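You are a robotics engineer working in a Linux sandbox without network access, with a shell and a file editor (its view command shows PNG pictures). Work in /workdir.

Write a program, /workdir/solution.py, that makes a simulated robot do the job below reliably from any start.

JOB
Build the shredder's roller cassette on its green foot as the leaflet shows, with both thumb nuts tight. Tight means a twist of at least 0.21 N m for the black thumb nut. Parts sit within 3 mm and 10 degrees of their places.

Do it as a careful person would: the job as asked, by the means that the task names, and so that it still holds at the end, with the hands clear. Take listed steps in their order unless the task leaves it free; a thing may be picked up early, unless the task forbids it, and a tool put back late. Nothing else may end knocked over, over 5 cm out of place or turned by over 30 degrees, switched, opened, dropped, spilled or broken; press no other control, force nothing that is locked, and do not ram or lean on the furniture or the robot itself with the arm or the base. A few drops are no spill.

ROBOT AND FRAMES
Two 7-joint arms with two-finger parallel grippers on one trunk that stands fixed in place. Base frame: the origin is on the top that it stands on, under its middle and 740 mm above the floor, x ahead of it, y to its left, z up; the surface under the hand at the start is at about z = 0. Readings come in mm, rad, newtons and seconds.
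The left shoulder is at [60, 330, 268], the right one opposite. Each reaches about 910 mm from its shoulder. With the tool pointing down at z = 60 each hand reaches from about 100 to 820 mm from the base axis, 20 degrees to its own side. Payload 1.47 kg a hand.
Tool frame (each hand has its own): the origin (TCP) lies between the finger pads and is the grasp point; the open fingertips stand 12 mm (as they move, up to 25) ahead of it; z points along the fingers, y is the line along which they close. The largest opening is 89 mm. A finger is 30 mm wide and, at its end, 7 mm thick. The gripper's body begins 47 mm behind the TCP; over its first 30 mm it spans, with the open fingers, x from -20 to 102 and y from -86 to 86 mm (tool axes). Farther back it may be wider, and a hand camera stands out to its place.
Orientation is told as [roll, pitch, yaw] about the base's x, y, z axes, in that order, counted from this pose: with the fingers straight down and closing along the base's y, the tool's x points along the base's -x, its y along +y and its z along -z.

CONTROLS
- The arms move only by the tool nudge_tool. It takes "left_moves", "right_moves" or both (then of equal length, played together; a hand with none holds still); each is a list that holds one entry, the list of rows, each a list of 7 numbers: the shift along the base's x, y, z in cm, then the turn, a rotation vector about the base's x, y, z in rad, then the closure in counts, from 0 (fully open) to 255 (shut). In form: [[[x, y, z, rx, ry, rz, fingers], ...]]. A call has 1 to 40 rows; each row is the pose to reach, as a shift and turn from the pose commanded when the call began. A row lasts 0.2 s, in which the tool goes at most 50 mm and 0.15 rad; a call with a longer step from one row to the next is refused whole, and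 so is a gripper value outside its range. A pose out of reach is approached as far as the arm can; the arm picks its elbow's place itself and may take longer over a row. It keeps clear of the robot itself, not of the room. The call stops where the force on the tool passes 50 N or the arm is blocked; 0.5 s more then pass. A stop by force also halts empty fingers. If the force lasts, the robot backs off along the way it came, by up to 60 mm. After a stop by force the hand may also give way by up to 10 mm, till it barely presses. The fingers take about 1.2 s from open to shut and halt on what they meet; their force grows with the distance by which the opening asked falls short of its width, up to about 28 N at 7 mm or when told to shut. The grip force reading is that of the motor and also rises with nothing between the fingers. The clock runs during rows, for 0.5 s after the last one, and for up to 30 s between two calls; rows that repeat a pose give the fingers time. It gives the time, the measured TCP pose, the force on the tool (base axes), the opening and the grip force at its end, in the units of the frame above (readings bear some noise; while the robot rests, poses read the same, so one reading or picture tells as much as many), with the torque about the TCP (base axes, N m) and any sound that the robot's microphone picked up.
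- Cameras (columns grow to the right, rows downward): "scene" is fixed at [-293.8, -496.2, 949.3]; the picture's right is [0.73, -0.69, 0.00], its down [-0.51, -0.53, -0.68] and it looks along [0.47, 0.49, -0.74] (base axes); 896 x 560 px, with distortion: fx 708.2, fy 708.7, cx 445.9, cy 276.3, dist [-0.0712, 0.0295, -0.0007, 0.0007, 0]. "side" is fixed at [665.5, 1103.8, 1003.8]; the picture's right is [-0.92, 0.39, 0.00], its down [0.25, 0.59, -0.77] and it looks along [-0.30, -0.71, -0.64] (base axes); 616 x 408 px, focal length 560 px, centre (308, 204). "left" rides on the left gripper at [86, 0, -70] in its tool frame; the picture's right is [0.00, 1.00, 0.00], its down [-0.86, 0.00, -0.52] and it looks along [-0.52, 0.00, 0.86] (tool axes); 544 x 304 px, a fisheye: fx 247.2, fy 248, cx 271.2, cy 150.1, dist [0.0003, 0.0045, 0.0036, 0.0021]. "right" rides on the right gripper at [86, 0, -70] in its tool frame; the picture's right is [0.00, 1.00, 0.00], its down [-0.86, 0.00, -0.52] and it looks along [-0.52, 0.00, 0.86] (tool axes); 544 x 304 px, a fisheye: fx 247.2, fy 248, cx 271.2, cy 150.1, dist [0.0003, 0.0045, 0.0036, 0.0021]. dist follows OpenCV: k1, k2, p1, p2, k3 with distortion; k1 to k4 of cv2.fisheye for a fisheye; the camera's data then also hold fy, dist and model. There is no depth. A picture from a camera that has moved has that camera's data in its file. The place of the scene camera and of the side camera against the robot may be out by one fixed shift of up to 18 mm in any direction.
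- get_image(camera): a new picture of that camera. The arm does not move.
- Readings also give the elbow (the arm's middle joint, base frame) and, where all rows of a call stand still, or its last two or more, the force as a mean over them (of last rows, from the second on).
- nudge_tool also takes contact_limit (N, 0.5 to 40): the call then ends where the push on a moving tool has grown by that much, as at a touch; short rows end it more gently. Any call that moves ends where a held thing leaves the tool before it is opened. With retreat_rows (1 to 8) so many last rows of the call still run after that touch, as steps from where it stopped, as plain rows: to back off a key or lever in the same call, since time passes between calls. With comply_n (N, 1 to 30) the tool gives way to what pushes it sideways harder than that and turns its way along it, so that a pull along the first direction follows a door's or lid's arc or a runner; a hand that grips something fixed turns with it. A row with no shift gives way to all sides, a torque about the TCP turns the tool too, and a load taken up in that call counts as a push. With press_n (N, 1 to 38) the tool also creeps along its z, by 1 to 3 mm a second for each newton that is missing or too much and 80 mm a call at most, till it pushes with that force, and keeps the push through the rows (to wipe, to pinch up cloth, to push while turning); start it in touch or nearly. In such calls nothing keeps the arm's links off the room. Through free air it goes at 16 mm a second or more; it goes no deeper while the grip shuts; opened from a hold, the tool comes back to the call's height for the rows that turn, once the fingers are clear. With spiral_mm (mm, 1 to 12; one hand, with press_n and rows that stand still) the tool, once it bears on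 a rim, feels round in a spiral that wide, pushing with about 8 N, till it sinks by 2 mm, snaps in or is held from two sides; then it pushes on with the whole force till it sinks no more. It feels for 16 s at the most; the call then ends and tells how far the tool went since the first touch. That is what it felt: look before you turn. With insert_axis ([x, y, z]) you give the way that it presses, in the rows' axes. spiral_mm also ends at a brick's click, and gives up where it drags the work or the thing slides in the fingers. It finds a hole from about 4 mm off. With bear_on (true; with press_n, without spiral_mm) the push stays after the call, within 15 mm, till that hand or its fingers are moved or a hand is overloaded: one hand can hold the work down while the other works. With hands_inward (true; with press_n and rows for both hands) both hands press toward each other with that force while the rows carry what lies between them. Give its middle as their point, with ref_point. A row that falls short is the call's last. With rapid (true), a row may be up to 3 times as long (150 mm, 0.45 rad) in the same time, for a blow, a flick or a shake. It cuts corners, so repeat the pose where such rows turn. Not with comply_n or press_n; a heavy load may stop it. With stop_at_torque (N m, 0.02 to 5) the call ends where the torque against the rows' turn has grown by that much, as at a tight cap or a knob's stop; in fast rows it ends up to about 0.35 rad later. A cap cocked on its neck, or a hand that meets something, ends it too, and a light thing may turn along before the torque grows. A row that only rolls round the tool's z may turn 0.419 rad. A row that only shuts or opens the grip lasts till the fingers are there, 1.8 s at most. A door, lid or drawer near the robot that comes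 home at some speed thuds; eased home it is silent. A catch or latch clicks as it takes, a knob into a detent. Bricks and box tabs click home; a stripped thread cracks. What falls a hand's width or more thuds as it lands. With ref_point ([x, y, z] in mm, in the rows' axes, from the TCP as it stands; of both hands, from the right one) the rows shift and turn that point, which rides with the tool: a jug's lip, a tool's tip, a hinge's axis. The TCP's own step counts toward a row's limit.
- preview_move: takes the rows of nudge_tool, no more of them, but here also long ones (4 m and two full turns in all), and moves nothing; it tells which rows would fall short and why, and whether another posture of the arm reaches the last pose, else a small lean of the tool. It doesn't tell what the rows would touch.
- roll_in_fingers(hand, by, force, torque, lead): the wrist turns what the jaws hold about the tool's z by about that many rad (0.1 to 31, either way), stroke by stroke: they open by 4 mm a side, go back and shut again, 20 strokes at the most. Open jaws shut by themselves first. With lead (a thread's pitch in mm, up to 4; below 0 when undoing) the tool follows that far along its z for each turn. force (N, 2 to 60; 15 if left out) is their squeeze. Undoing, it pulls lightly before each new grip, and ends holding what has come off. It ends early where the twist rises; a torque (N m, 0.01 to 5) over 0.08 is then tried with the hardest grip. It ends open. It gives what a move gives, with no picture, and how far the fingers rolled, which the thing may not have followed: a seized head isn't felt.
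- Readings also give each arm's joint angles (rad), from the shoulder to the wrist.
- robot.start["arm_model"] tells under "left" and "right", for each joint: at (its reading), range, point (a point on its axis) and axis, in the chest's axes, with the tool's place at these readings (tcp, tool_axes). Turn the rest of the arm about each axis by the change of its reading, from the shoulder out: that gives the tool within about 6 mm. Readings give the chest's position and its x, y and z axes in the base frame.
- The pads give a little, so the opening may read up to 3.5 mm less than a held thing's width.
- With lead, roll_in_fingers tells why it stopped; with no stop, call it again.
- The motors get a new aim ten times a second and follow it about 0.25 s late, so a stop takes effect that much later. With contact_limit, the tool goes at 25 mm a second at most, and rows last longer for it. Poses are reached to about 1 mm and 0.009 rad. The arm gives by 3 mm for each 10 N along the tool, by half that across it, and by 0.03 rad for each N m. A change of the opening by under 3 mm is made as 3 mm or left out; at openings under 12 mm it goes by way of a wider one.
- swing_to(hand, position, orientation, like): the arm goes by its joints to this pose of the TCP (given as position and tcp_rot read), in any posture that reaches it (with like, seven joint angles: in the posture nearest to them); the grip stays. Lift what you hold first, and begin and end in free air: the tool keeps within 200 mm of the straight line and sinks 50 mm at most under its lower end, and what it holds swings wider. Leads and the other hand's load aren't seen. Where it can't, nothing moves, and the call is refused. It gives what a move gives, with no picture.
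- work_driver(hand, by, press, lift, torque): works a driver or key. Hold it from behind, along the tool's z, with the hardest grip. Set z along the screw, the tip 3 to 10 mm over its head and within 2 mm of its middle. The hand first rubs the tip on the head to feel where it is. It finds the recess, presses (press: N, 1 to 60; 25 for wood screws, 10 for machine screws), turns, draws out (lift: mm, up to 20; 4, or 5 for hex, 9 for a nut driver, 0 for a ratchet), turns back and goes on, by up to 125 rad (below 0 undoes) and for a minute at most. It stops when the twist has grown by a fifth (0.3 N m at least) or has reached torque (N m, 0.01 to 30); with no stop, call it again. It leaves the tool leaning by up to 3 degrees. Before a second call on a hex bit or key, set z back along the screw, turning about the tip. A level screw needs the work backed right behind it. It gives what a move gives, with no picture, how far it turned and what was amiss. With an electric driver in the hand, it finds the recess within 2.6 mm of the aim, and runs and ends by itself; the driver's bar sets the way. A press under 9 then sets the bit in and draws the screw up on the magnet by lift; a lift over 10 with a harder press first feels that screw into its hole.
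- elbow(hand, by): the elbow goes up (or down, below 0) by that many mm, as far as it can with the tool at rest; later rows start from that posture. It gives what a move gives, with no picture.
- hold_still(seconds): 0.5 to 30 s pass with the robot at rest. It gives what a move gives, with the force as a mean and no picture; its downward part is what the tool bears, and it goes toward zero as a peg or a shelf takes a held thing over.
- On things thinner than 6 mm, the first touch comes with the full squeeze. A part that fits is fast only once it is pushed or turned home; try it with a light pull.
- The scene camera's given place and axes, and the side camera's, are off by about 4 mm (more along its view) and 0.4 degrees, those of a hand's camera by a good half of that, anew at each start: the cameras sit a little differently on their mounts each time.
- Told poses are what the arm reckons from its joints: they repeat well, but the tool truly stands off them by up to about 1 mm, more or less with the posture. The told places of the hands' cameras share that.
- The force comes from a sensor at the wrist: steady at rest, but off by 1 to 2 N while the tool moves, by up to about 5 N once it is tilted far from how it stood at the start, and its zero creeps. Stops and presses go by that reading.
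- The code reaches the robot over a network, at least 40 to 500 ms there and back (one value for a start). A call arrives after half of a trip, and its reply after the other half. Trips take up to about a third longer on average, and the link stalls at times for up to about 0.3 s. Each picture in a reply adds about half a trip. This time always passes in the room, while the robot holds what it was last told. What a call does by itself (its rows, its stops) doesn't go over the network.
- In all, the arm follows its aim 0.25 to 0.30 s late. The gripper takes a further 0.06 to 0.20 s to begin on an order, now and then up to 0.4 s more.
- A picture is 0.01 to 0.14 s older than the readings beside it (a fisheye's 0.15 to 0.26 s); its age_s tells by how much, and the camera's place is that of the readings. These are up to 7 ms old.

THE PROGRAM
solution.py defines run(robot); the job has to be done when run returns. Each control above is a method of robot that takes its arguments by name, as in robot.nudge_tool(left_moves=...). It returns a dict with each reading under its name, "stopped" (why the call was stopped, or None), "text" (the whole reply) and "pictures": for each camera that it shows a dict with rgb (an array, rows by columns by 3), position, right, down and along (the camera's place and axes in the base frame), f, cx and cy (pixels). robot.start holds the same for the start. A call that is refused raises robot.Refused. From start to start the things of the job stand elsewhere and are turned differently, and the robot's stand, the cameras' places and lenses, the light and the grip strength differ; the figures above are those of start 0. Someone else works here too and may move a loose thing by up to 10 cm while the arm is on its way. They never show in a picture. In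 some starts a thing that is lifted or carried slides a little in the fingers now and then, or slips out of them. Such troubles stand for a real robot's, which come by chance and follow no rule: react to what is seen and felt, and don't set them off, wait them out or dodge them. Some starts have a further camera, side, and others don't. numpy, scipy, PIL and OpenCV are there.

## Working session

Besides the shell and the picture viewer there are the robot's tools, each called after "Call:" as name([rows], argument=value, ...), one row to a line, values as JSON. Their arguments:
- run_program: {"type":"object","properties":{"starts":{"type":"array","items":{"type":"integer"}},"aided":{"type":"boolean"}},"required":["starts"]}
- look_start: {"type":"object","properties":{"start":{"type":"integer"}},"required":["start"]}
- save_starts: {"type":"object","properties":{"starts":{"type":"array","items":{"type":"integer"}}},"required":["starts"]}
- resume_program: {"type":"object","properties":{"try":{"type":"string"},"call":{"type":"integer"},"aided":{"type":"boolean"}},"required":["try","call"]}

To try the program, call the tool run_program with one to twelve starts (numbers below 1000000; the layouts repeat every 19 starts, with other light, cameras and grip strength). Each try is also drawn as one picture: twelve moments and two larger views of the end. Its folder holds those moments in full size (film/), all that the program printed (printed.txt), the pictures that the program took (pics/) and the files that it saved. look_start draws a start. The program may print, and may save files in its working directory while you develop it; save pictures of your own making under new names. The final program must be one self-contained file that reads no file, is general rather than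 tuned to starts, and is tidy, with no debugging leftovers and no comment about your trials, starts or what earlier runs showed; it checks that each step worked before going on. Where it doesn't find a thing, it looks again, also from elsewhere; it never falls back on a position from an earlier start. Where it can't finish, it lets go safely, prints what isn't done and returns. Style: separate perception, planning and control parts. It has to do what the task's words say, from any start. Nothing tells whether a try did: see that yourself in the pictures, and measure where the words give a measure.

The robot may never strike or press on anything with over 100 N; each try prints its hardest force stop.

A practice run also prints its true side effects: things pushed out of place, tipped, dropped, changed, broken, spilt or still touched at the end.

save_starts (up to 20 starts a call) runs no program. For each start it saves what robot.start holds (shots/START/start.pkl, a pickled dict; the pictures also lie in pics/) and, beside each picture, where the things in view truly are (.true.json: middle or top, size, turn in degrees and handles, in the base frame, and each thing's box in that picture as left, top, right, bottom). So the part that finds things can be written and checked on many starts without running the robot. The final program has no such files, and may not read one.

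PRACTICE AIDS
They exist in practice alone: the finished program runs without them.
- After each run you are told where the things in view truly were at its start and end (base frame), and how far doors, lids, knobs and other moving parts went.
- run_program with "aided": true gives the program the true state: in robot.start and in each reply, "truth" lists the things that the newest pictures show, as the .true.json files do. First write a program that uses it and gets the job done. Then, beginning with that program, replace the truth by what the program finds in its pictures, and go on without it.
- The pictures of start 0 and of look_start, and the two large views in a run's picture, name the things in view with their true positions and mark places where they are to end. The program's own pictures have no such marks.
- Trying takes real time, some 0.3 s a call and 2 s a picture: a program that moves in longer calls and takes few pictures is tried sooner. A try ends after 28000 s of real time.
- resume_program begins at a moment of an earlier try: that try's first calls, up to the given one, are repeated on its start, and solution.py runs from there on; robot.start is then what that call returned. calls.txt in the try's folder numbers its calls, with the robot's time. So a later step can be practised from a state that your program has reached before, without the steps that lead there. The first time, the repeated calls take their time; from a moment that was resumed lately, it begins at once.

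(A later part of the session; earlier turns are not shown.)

View /workdir/tmp/a.png

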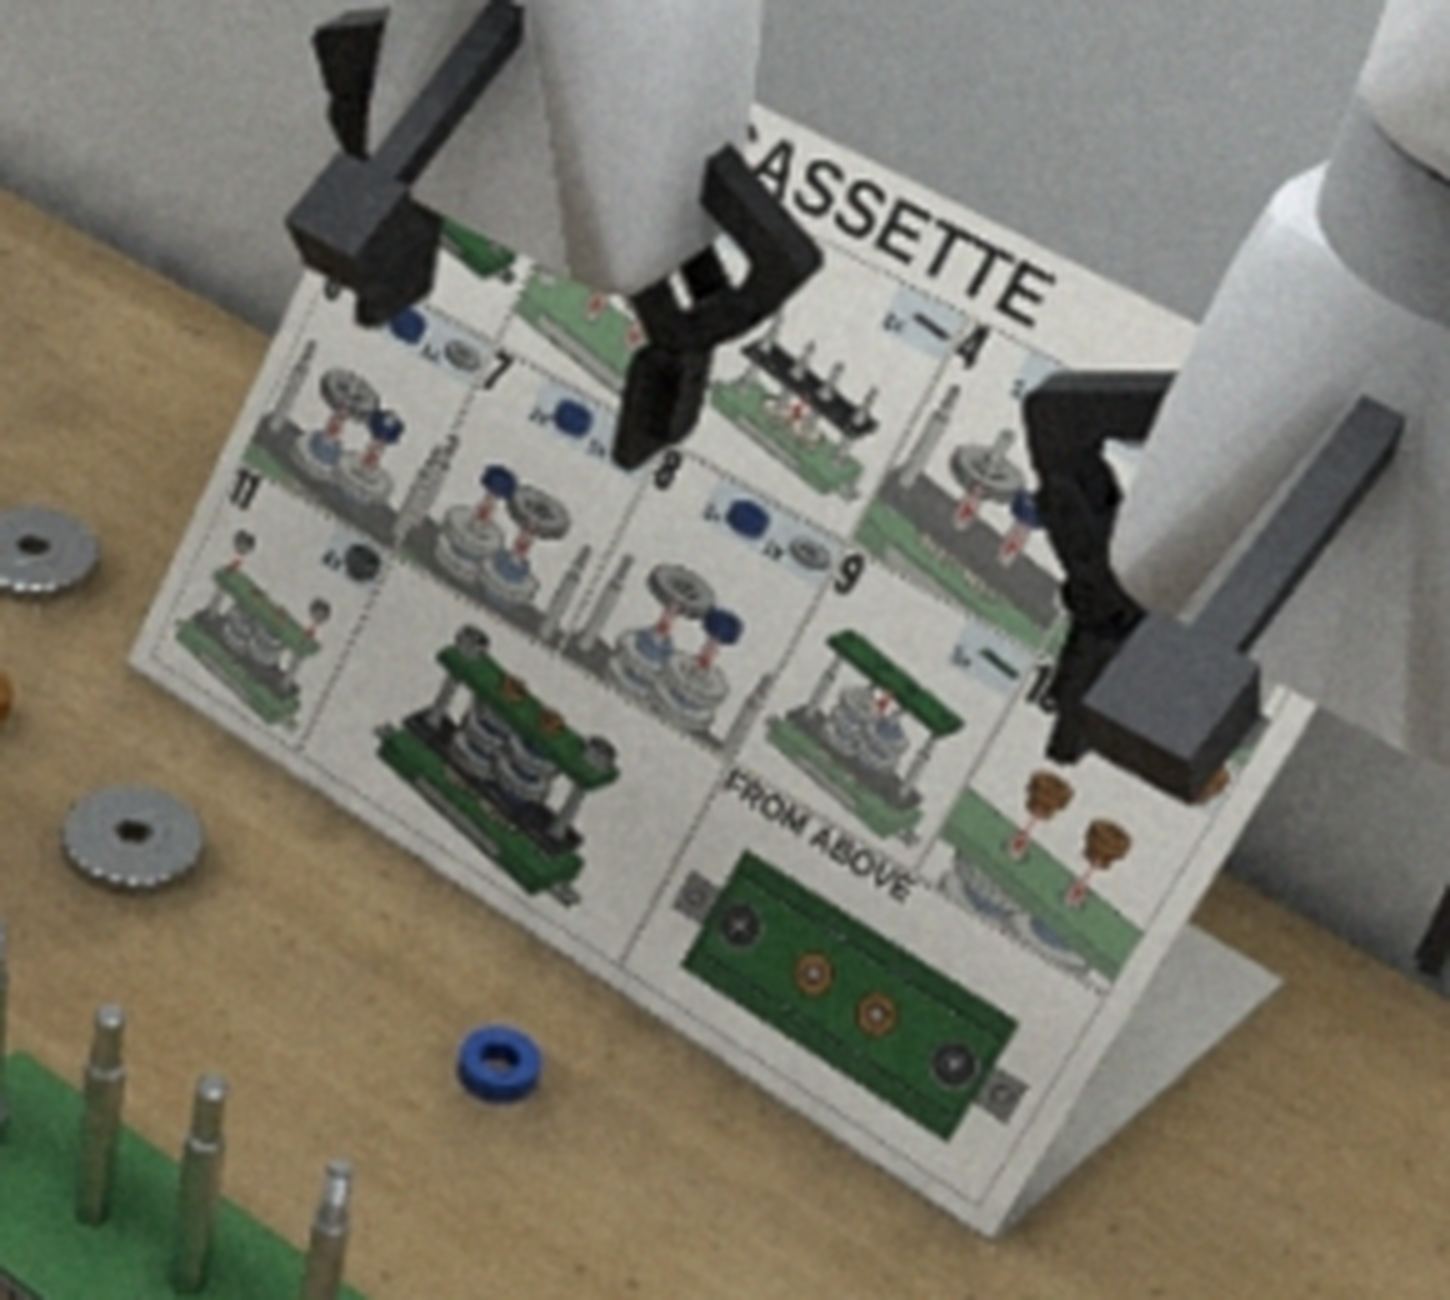

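View /workdir/tmp/b.png

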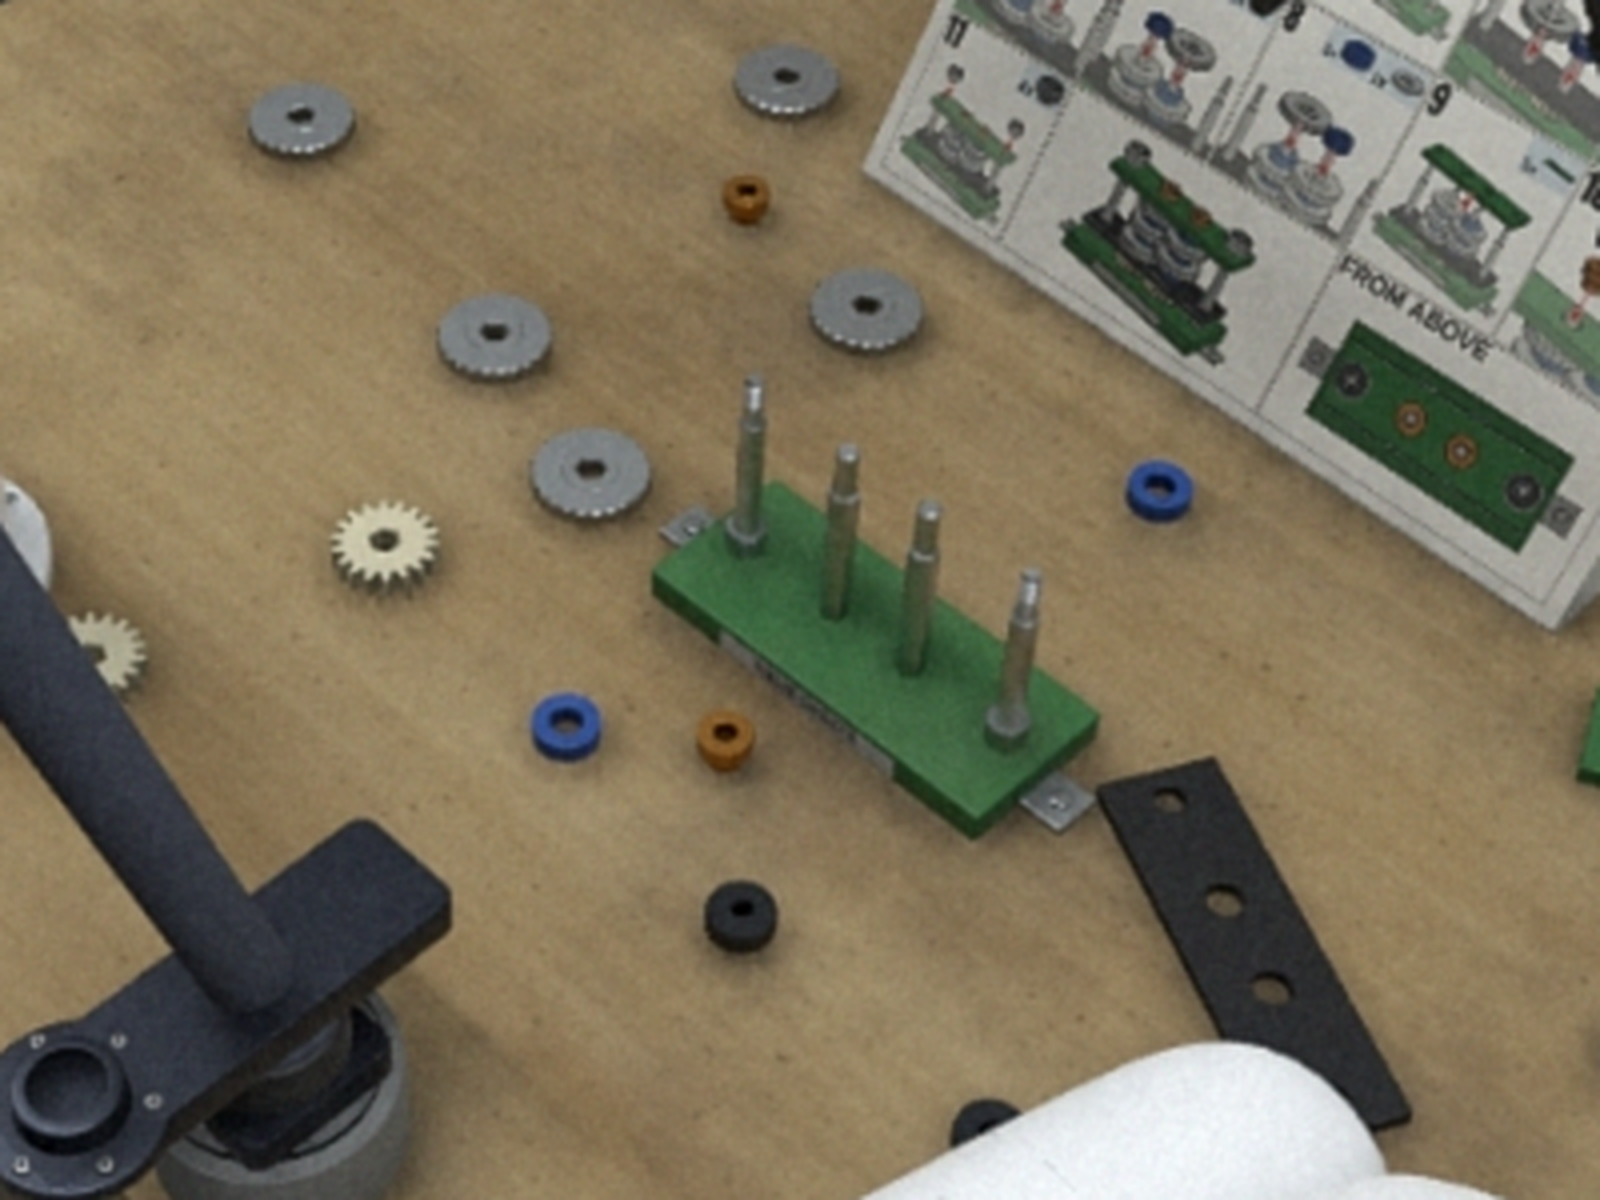

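```bash
cd /workdir; python3 -c "
from PIL import Image, ImageDraw
for g in range(0,19,6):
    W=Image.new('RGB',(896*2,560*3))
    for i in range(g,min(g+6,19)):
        im=Image.open(f'shots/{i}/pics/000_scene.png').convert('RGB'); ImageDraw.Draw(im).text((5,5),str(i),fill='yellow',font_size=30)
        W.paste(im,(896*((i-g)%2),560*((i-g)//2)))
    W.save(f'tmp/s{g}.png')
"; python3 -c "
import json,pickle,collections
for i in range(19):
  d={}
  for c in ['scene','left','right','side']:
    try:
      for t in json.load(open(f'shots/{i}/pics/000_{c}.true.json'))['things']: d[(t['name'],tuple(t['centre']))]=t
    except FileNotFoundError: pass
  s=pickle.load(open(f'shots/{i}/start.pkl','rb'))
  print(i,list(s['pictures']),s['left_position'],s['right_position'],s['chest position'], s['pictures']['scene']['position'])
  print('   ',dict(collections.Counter((t['name'],tuple(t['size']),t['tilt']) for t in d.values())))
"
```

```text
0 ['scene', 'right', 'left', 'side'] [462.3, -3.9, 325.0] [359.5, -291.9, 397.4] [-0.0, -0.1, 268.2] [-293.8 -496.2  949.3]
    {('cream gear', (49.0, 48.0, 12.0), 0): 2, ('black gear cover', (180.0, 54.0, 8.0), 0): 1, ('ribbed steel ring', (55.0, 55.0, 11.0), 0): 5, ('blue spacer', (29.0, 29.0, 11.0), 0): 5, ('green end plate', (180.0, 50.0, 10.0), 0): 1, ('bronze bush', (24.0, 24.0, 18.0), 0): 2}
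1 ['scene', 'right', 'left', 'side'] [355.2, 164.4, 387.8] [360.7, -153.7, 349.0] [0.1, 0.1, 268.0] [667.9 464.3 983.3]
    {('cream gear', (49.0, 48.0, 12.0), 0): 2, ('black gear cover', (180.0, 54.0, 8.0), 0): 1, ('ribbed steel ring', (55.0, 55.0, 11.0), 0): 5, ('blue spacer', (29.0, 29.0, 11.0), 0): 5, ('green end plate', (180.0, 50.0, 10.0), 0): 1, ('bronze bush', (24.0, 24.0, 18.0), 0): 2}
2 ['scene', 'right', 'left', 'side'] [373.8, 118.1, 395.7] [415.2, -264.1, 316.7] [-0.1, -0.1, 268.0] [  -6.9 -448.8  951. ]
    {('cream gear', (49.0, 48.0, 12.0), 0): 2, ('black gear cover', (180.0, 54.0, 8.0), 0): 1, ('ribbed steel ring', (55.0, 55.0, 11.0), 0): 5, ('blue spacer', (29.0, 29.0, 11.0), 0): 5, ('green end plate', (180.0, 50.0, 10.0), 0): 1, ('bronze bush', (24.0, 24.0, 18.0), 0): 2}
3 ['scene', 'right', 'left', 'side'] [373.3, 118.3, 330.2] [409.1, -216.5, 293.5] [0.1, -0.0, 268.2] [-178.1 -418.7 1004.7]
    {('cream gear', (49.0, 48.0, 12.0), 0): 2, ('black gear cover', (180.0, 54.0, 8.0), 0): 1, ('ribbed steel ring', (55.0, 55.0, 11.0), 0): 5, ('blue spacer', (29.0, 29.0, 11.0), 0): 5, ('green end plate', (180.0, 50.0, 10.0), 0): 1, ('bronze bush', (24.0, 24.0, 18.0), 0): 2}
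4 ['scene', 'right', 'left', 'side'] [319.1, 28.9, 400.1] [386.9, -253.3, 298.7] [-0.0, -0.1, 268.0] [ 46.4 812.  737.7]
    {('cream gear', (49.0, 48.0, 12.0), 0): 2, ('black gear cover', (180.0, 54.0, 8.0), 0): 1, ('ribbed steel ring', (55.0, 55.0, 11.0), 0): 5, ('blue spacer', (29.0, 29.0, 11.0), 0): 5, ('green end plate', (180.0, 50.0, 10.0), 0): 1, ('bronze bush', (24.0, 24.0, 18.0), 0): 2}
5 ['scene', 'right', 'left', 'side'] [363.4, 146.5, 313.0] [351.0, -175.1, 329.8] [-0.0, -0.1, 268.1] [ 621.7 -726.   719.5]
    {('cream gear', (49.0, 48.0, 12.0), 0): 2, ('black gear cover', (180.0, 54.0, 8.0), 0): 1, ('ribbed steel ring', (55.0, 55.0, 11.0), 0): 5, ('blue spacer', (29.0, 29.0, 11.0), 0): 5, ('green end plate', (180.0, 50.0, 10.0), 0): 1, ('bronze bush', (24.0, 24.0, 18.0), 0): 2}
6 ['scene', 'right', 'left', 'side'] [379.6, 97.9, 359.4] [345.3, -185.3, 395.9] [0.2, -0.0, 268.0] [ 31.  776.7 706.9]
    {('cream gear', (49.0, 48.0, 12.0), 0): 2, ('black gear cover', (180.0, 54.0, 8.0), 0): 1, ('ribbed steel ring', (55.0, 55.0, 11.0), 0): 5, ('blue spacer', (29.0, 29.0, 11.0), 0): 5, ('green end plate', (180.0, 50.0, 10.0), 0): 1, ('bronze bush', (24.0, 24.0, 18.0), 0): 2}
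7 ['scene', 'right', 'left', 'side'] [354.3, 396.8, 340.4] [390.4, 33.6, 355.5] [-0.0, 0.0, 267.9] [ 340.5 1060.2  751.2]
    {('cream gear', (49.0, 48.0, 12.0), 0): 2, ('black gear cover', (180.0, 54.0, 8.0), 0): 1, ('ribbed steel ring', (55.0, 55.0, 11.0), 0): 5, ('blue spacer', (29.0, 29.0, 11.0), 0): 5, ('green end plate', (180.0, 50.0, 10.0), 0): 1, ('bronze bush', (24.0, 24.0, 18.0), 0): 2}
8 ['scene', 'right', 'left', 'side'] [363.4, 146.0, 346.2] [419.8, -193.6, 290.8] [0.2, 0.0, 268.0] [-133.7 -369.3  976.2]
    {('cream gear', (49.0, 48.0, 12.0), 0): 2, ('black gear cover', (180.0, 54.0, 8.0), 0): 1, ('ribbed steel ring', (55.0, 55.0, 11.0), 0): 5, ('blue spacer', (29.0, 29.0, 11.0), 0): 5, ('green end plate', (180.0, 50.0, 10.0), 0): 1, ('bronze bush', (24.0, 24.0, 18.0), 0): 2}
9 ['scene', 'right', 'left', 'side'] [385.2, 71.7, 332.7] [361.9, -288.6, 393.8] [0.1, -0.0, 267.9] [-192.6 -403.   920.8]
    {('cream gear', (49.0, 48.0, 12.0), 0): 2, ('black gear cover', (180.0, 54.0, 8.0), 0): 1, ('ribbed steel ring', (55.0, 55.0, 11.0), 0): 5, ('blue spacer', (29.0, 29.0, 11.0), 0): 5, ('green end plate', (180.0, 50.0, 10.0), 0): 1, ('bronze bush', (24.0, 24.0, 18.0), 0): 2}
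10 ['scene', 'right', 'left', 'side'] [382.5, 85.4, 320.5] [398.4, -235.4, 307.8] [-0.1, -0.0, 268.0] [ -88.3 -389.1  951. ]
    {('cream gear', (49.0, 48.0, 12.0), 0): 2, ('black gear cover', (180.0, 54.0, 8.0), 0): 1, ('ribbed steel ring', (55.0, 55.0, 11.0), 0): 5, ('blue spacer', (29.0, 29.0, 11.0), 0): 5, ('green end plate', (180.0, 50.0, 10.0), 0): 1, ('bronze bush', (24.0, 24.0, 18.0), 0): 2}
11 ['scene', 'right', 'left', 'side'] [387.1, -57.3, 305.4] [68.2, -730.2, 366.5] [-0.1, 0.2, 268.0] [  314.  -1442.7   867.2]
    {('cream gear', (49.0, 48.0, 12.0), 0): 2, ('black gear cover', (180.0, 54.0, 8.0), 0): 1, ('ribbed steel ring', (55.0, 55.0, 11.0), 0): 5, ('blue spacer', (29.0, 29.0, 11.0), 0): 5, ('green end plate', (180.0, 50.0, 10.0), 0): 1, ('bronze bush', (24.0, 24.0, 18.0), 0): 2}
12 ['scene', 'right', 'left', 'side'] [371.9, 122.7, 355.5] [342.7, -189.8, 372.5] [0.1, 0.0, 267.9] [ 631.8 -436.6  961.4]
    {('cream gear', (49.0, 48.0, 12.0), 0): 2, ('black gear cover', (180.0, 54.0, 8.0), 0): 1, ('ribbed steel ring', (55.0, 55.0, 11.0), 0): 5, ('blue spacer', (29.0, 29.0, 11.0), 0): 5, ('green end plate', (180.0, 50.0, 10.0), 0): 1, ('bronze bush', (24.0, 24.0, 18.0), 0): 2}
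13 ['scene', 'right', 'left', 'side'] [367.2, 135.8, 384.0] [384.2, -256.8, 341.4] [0.1, 0.1, 268.0] [147.7 905.9 756.6]
    {('cream gear', (49.0, 48.0, 12.0), 0): 2, ('black gear cover', (180.0, 54.0, 8.0), 0): 1, ('ribbed steel ring', (55.0, 55.0, 11.0), 0): 5, ('blue spacer', (29.0, 29.0, 11.0), 0): 5, ('green end plate', (180.0, 50.0, 10.0), 0): 1, ('bronze bush', (24.0, 24.0, 18.0), 0): 2}
14 ['scene', 'right', 'left', 'side'] [415.8, 204.0, 321.8] [357.4, -160.5, 367.0] [-0.0, -0.1, 267.9] [ 94.5 914.2 797.3]
    {('cream gear', (49.0, 48.0, 12.0), 0): 2, ('black gear cover', (180.0, 54.0, 8.0), 0): 1, ('ribbed steel ring', (55.0, 55.0, 11.0), 0): 5, ('blue spacer', (29.0, 29.0, 11.0), 0): 5, ('green end plate', (180.0, 50.0, 10.0), 0): 1, ('bronze bush', (24.0, 24.0, 18.0), 0): 2}
15 ['scene', 'right', 'left', 'side'] [354.2, 167.4, 363.2] [367.1, -137.2, 389.7] [0.0, 0.0, 268.1] [-126.9  939.9  706.4]
    {('cream gear', (49.0, 48.0, 12.0), 0): 2, ('black gear cover', (180.0, 54.0, 8.0), 0): 1, ('ribbed steel ring', (55.0, 55.0, 11.0), 0): 5, ('blue spacer', (29.0, 29.0, 11.0), 0): 5, ('green end plate', (180.0, 50.0, 10.0), 0): 1, ('bronze bush', (24.0, 24.0, 18.0), 0): 2}
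16 ['scene', 'right', 'left', 'side'] [343.2, 188.7, 394.7] [351.2, -172.6, 372.5] [-0.0, 0.1, 268.0] [487.6 895.2 721.8]
    {('cream gear', (49.0, 48.0, 12.0), 0): 2, ('black gear cover', (180.0, 54.0, 8.0), 0): 1, ('ribbed steel ring', (55.0, 55.0, 11.0), 0): 5, ('blue spacer', (29.0, 29.0, 11.0), 0): 5, ('green end plate', (180.0, 50.0, 10.0), 0): 1, ('bronze bush', (24.0, 24.0, 18.0), 0): 2}
17 ['scene', 'right', 'left', 'side'] [364.8, 142.7, 328.2] [355.6, -164.6, 380.8] [-0.1, -0.1, 267.9] [656.4 693.4 846.1]
    {('cream gear', (49.0, 48.0, 12.0), 0): 2, ('black gear cover', (180.0, 54.0, 8.0), 0): 1, ('ribbed steel ring', (55.0, 55.0, 11.0), 0): 5, ('blue spacer', (29.0, 29.0, 11.0), 0): 5, ('green end plate', (180.0, 50.0, 10.0), 0): 1, ('bronze bush', (24.0, 24.0, 18.0), 0): 2}
18 ['scene', 'right', 'left', 'side'] [428.1, 176.2, 301.5] [345.3, -183.0, 357.3] [-0.0, -0.1, 268.0] [211.7 821.8 703.6]
    {('cream gear', (49.0, 48.0, 12.0), 0): 2, ('black gear cover', (180.0, 54.0, 8.0), 0): 1, ('ribbed steel ring', (55.0, 55.0, 11.0), 0): 5, ('blue spacer', (29.0, 29.0, 11.0), 0): 5, ('green end plate', (180.0, 50.0, 10.0), 0): 1, ('bronze bush', (24.0, 24.0, 18.0), 0): 2}
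```

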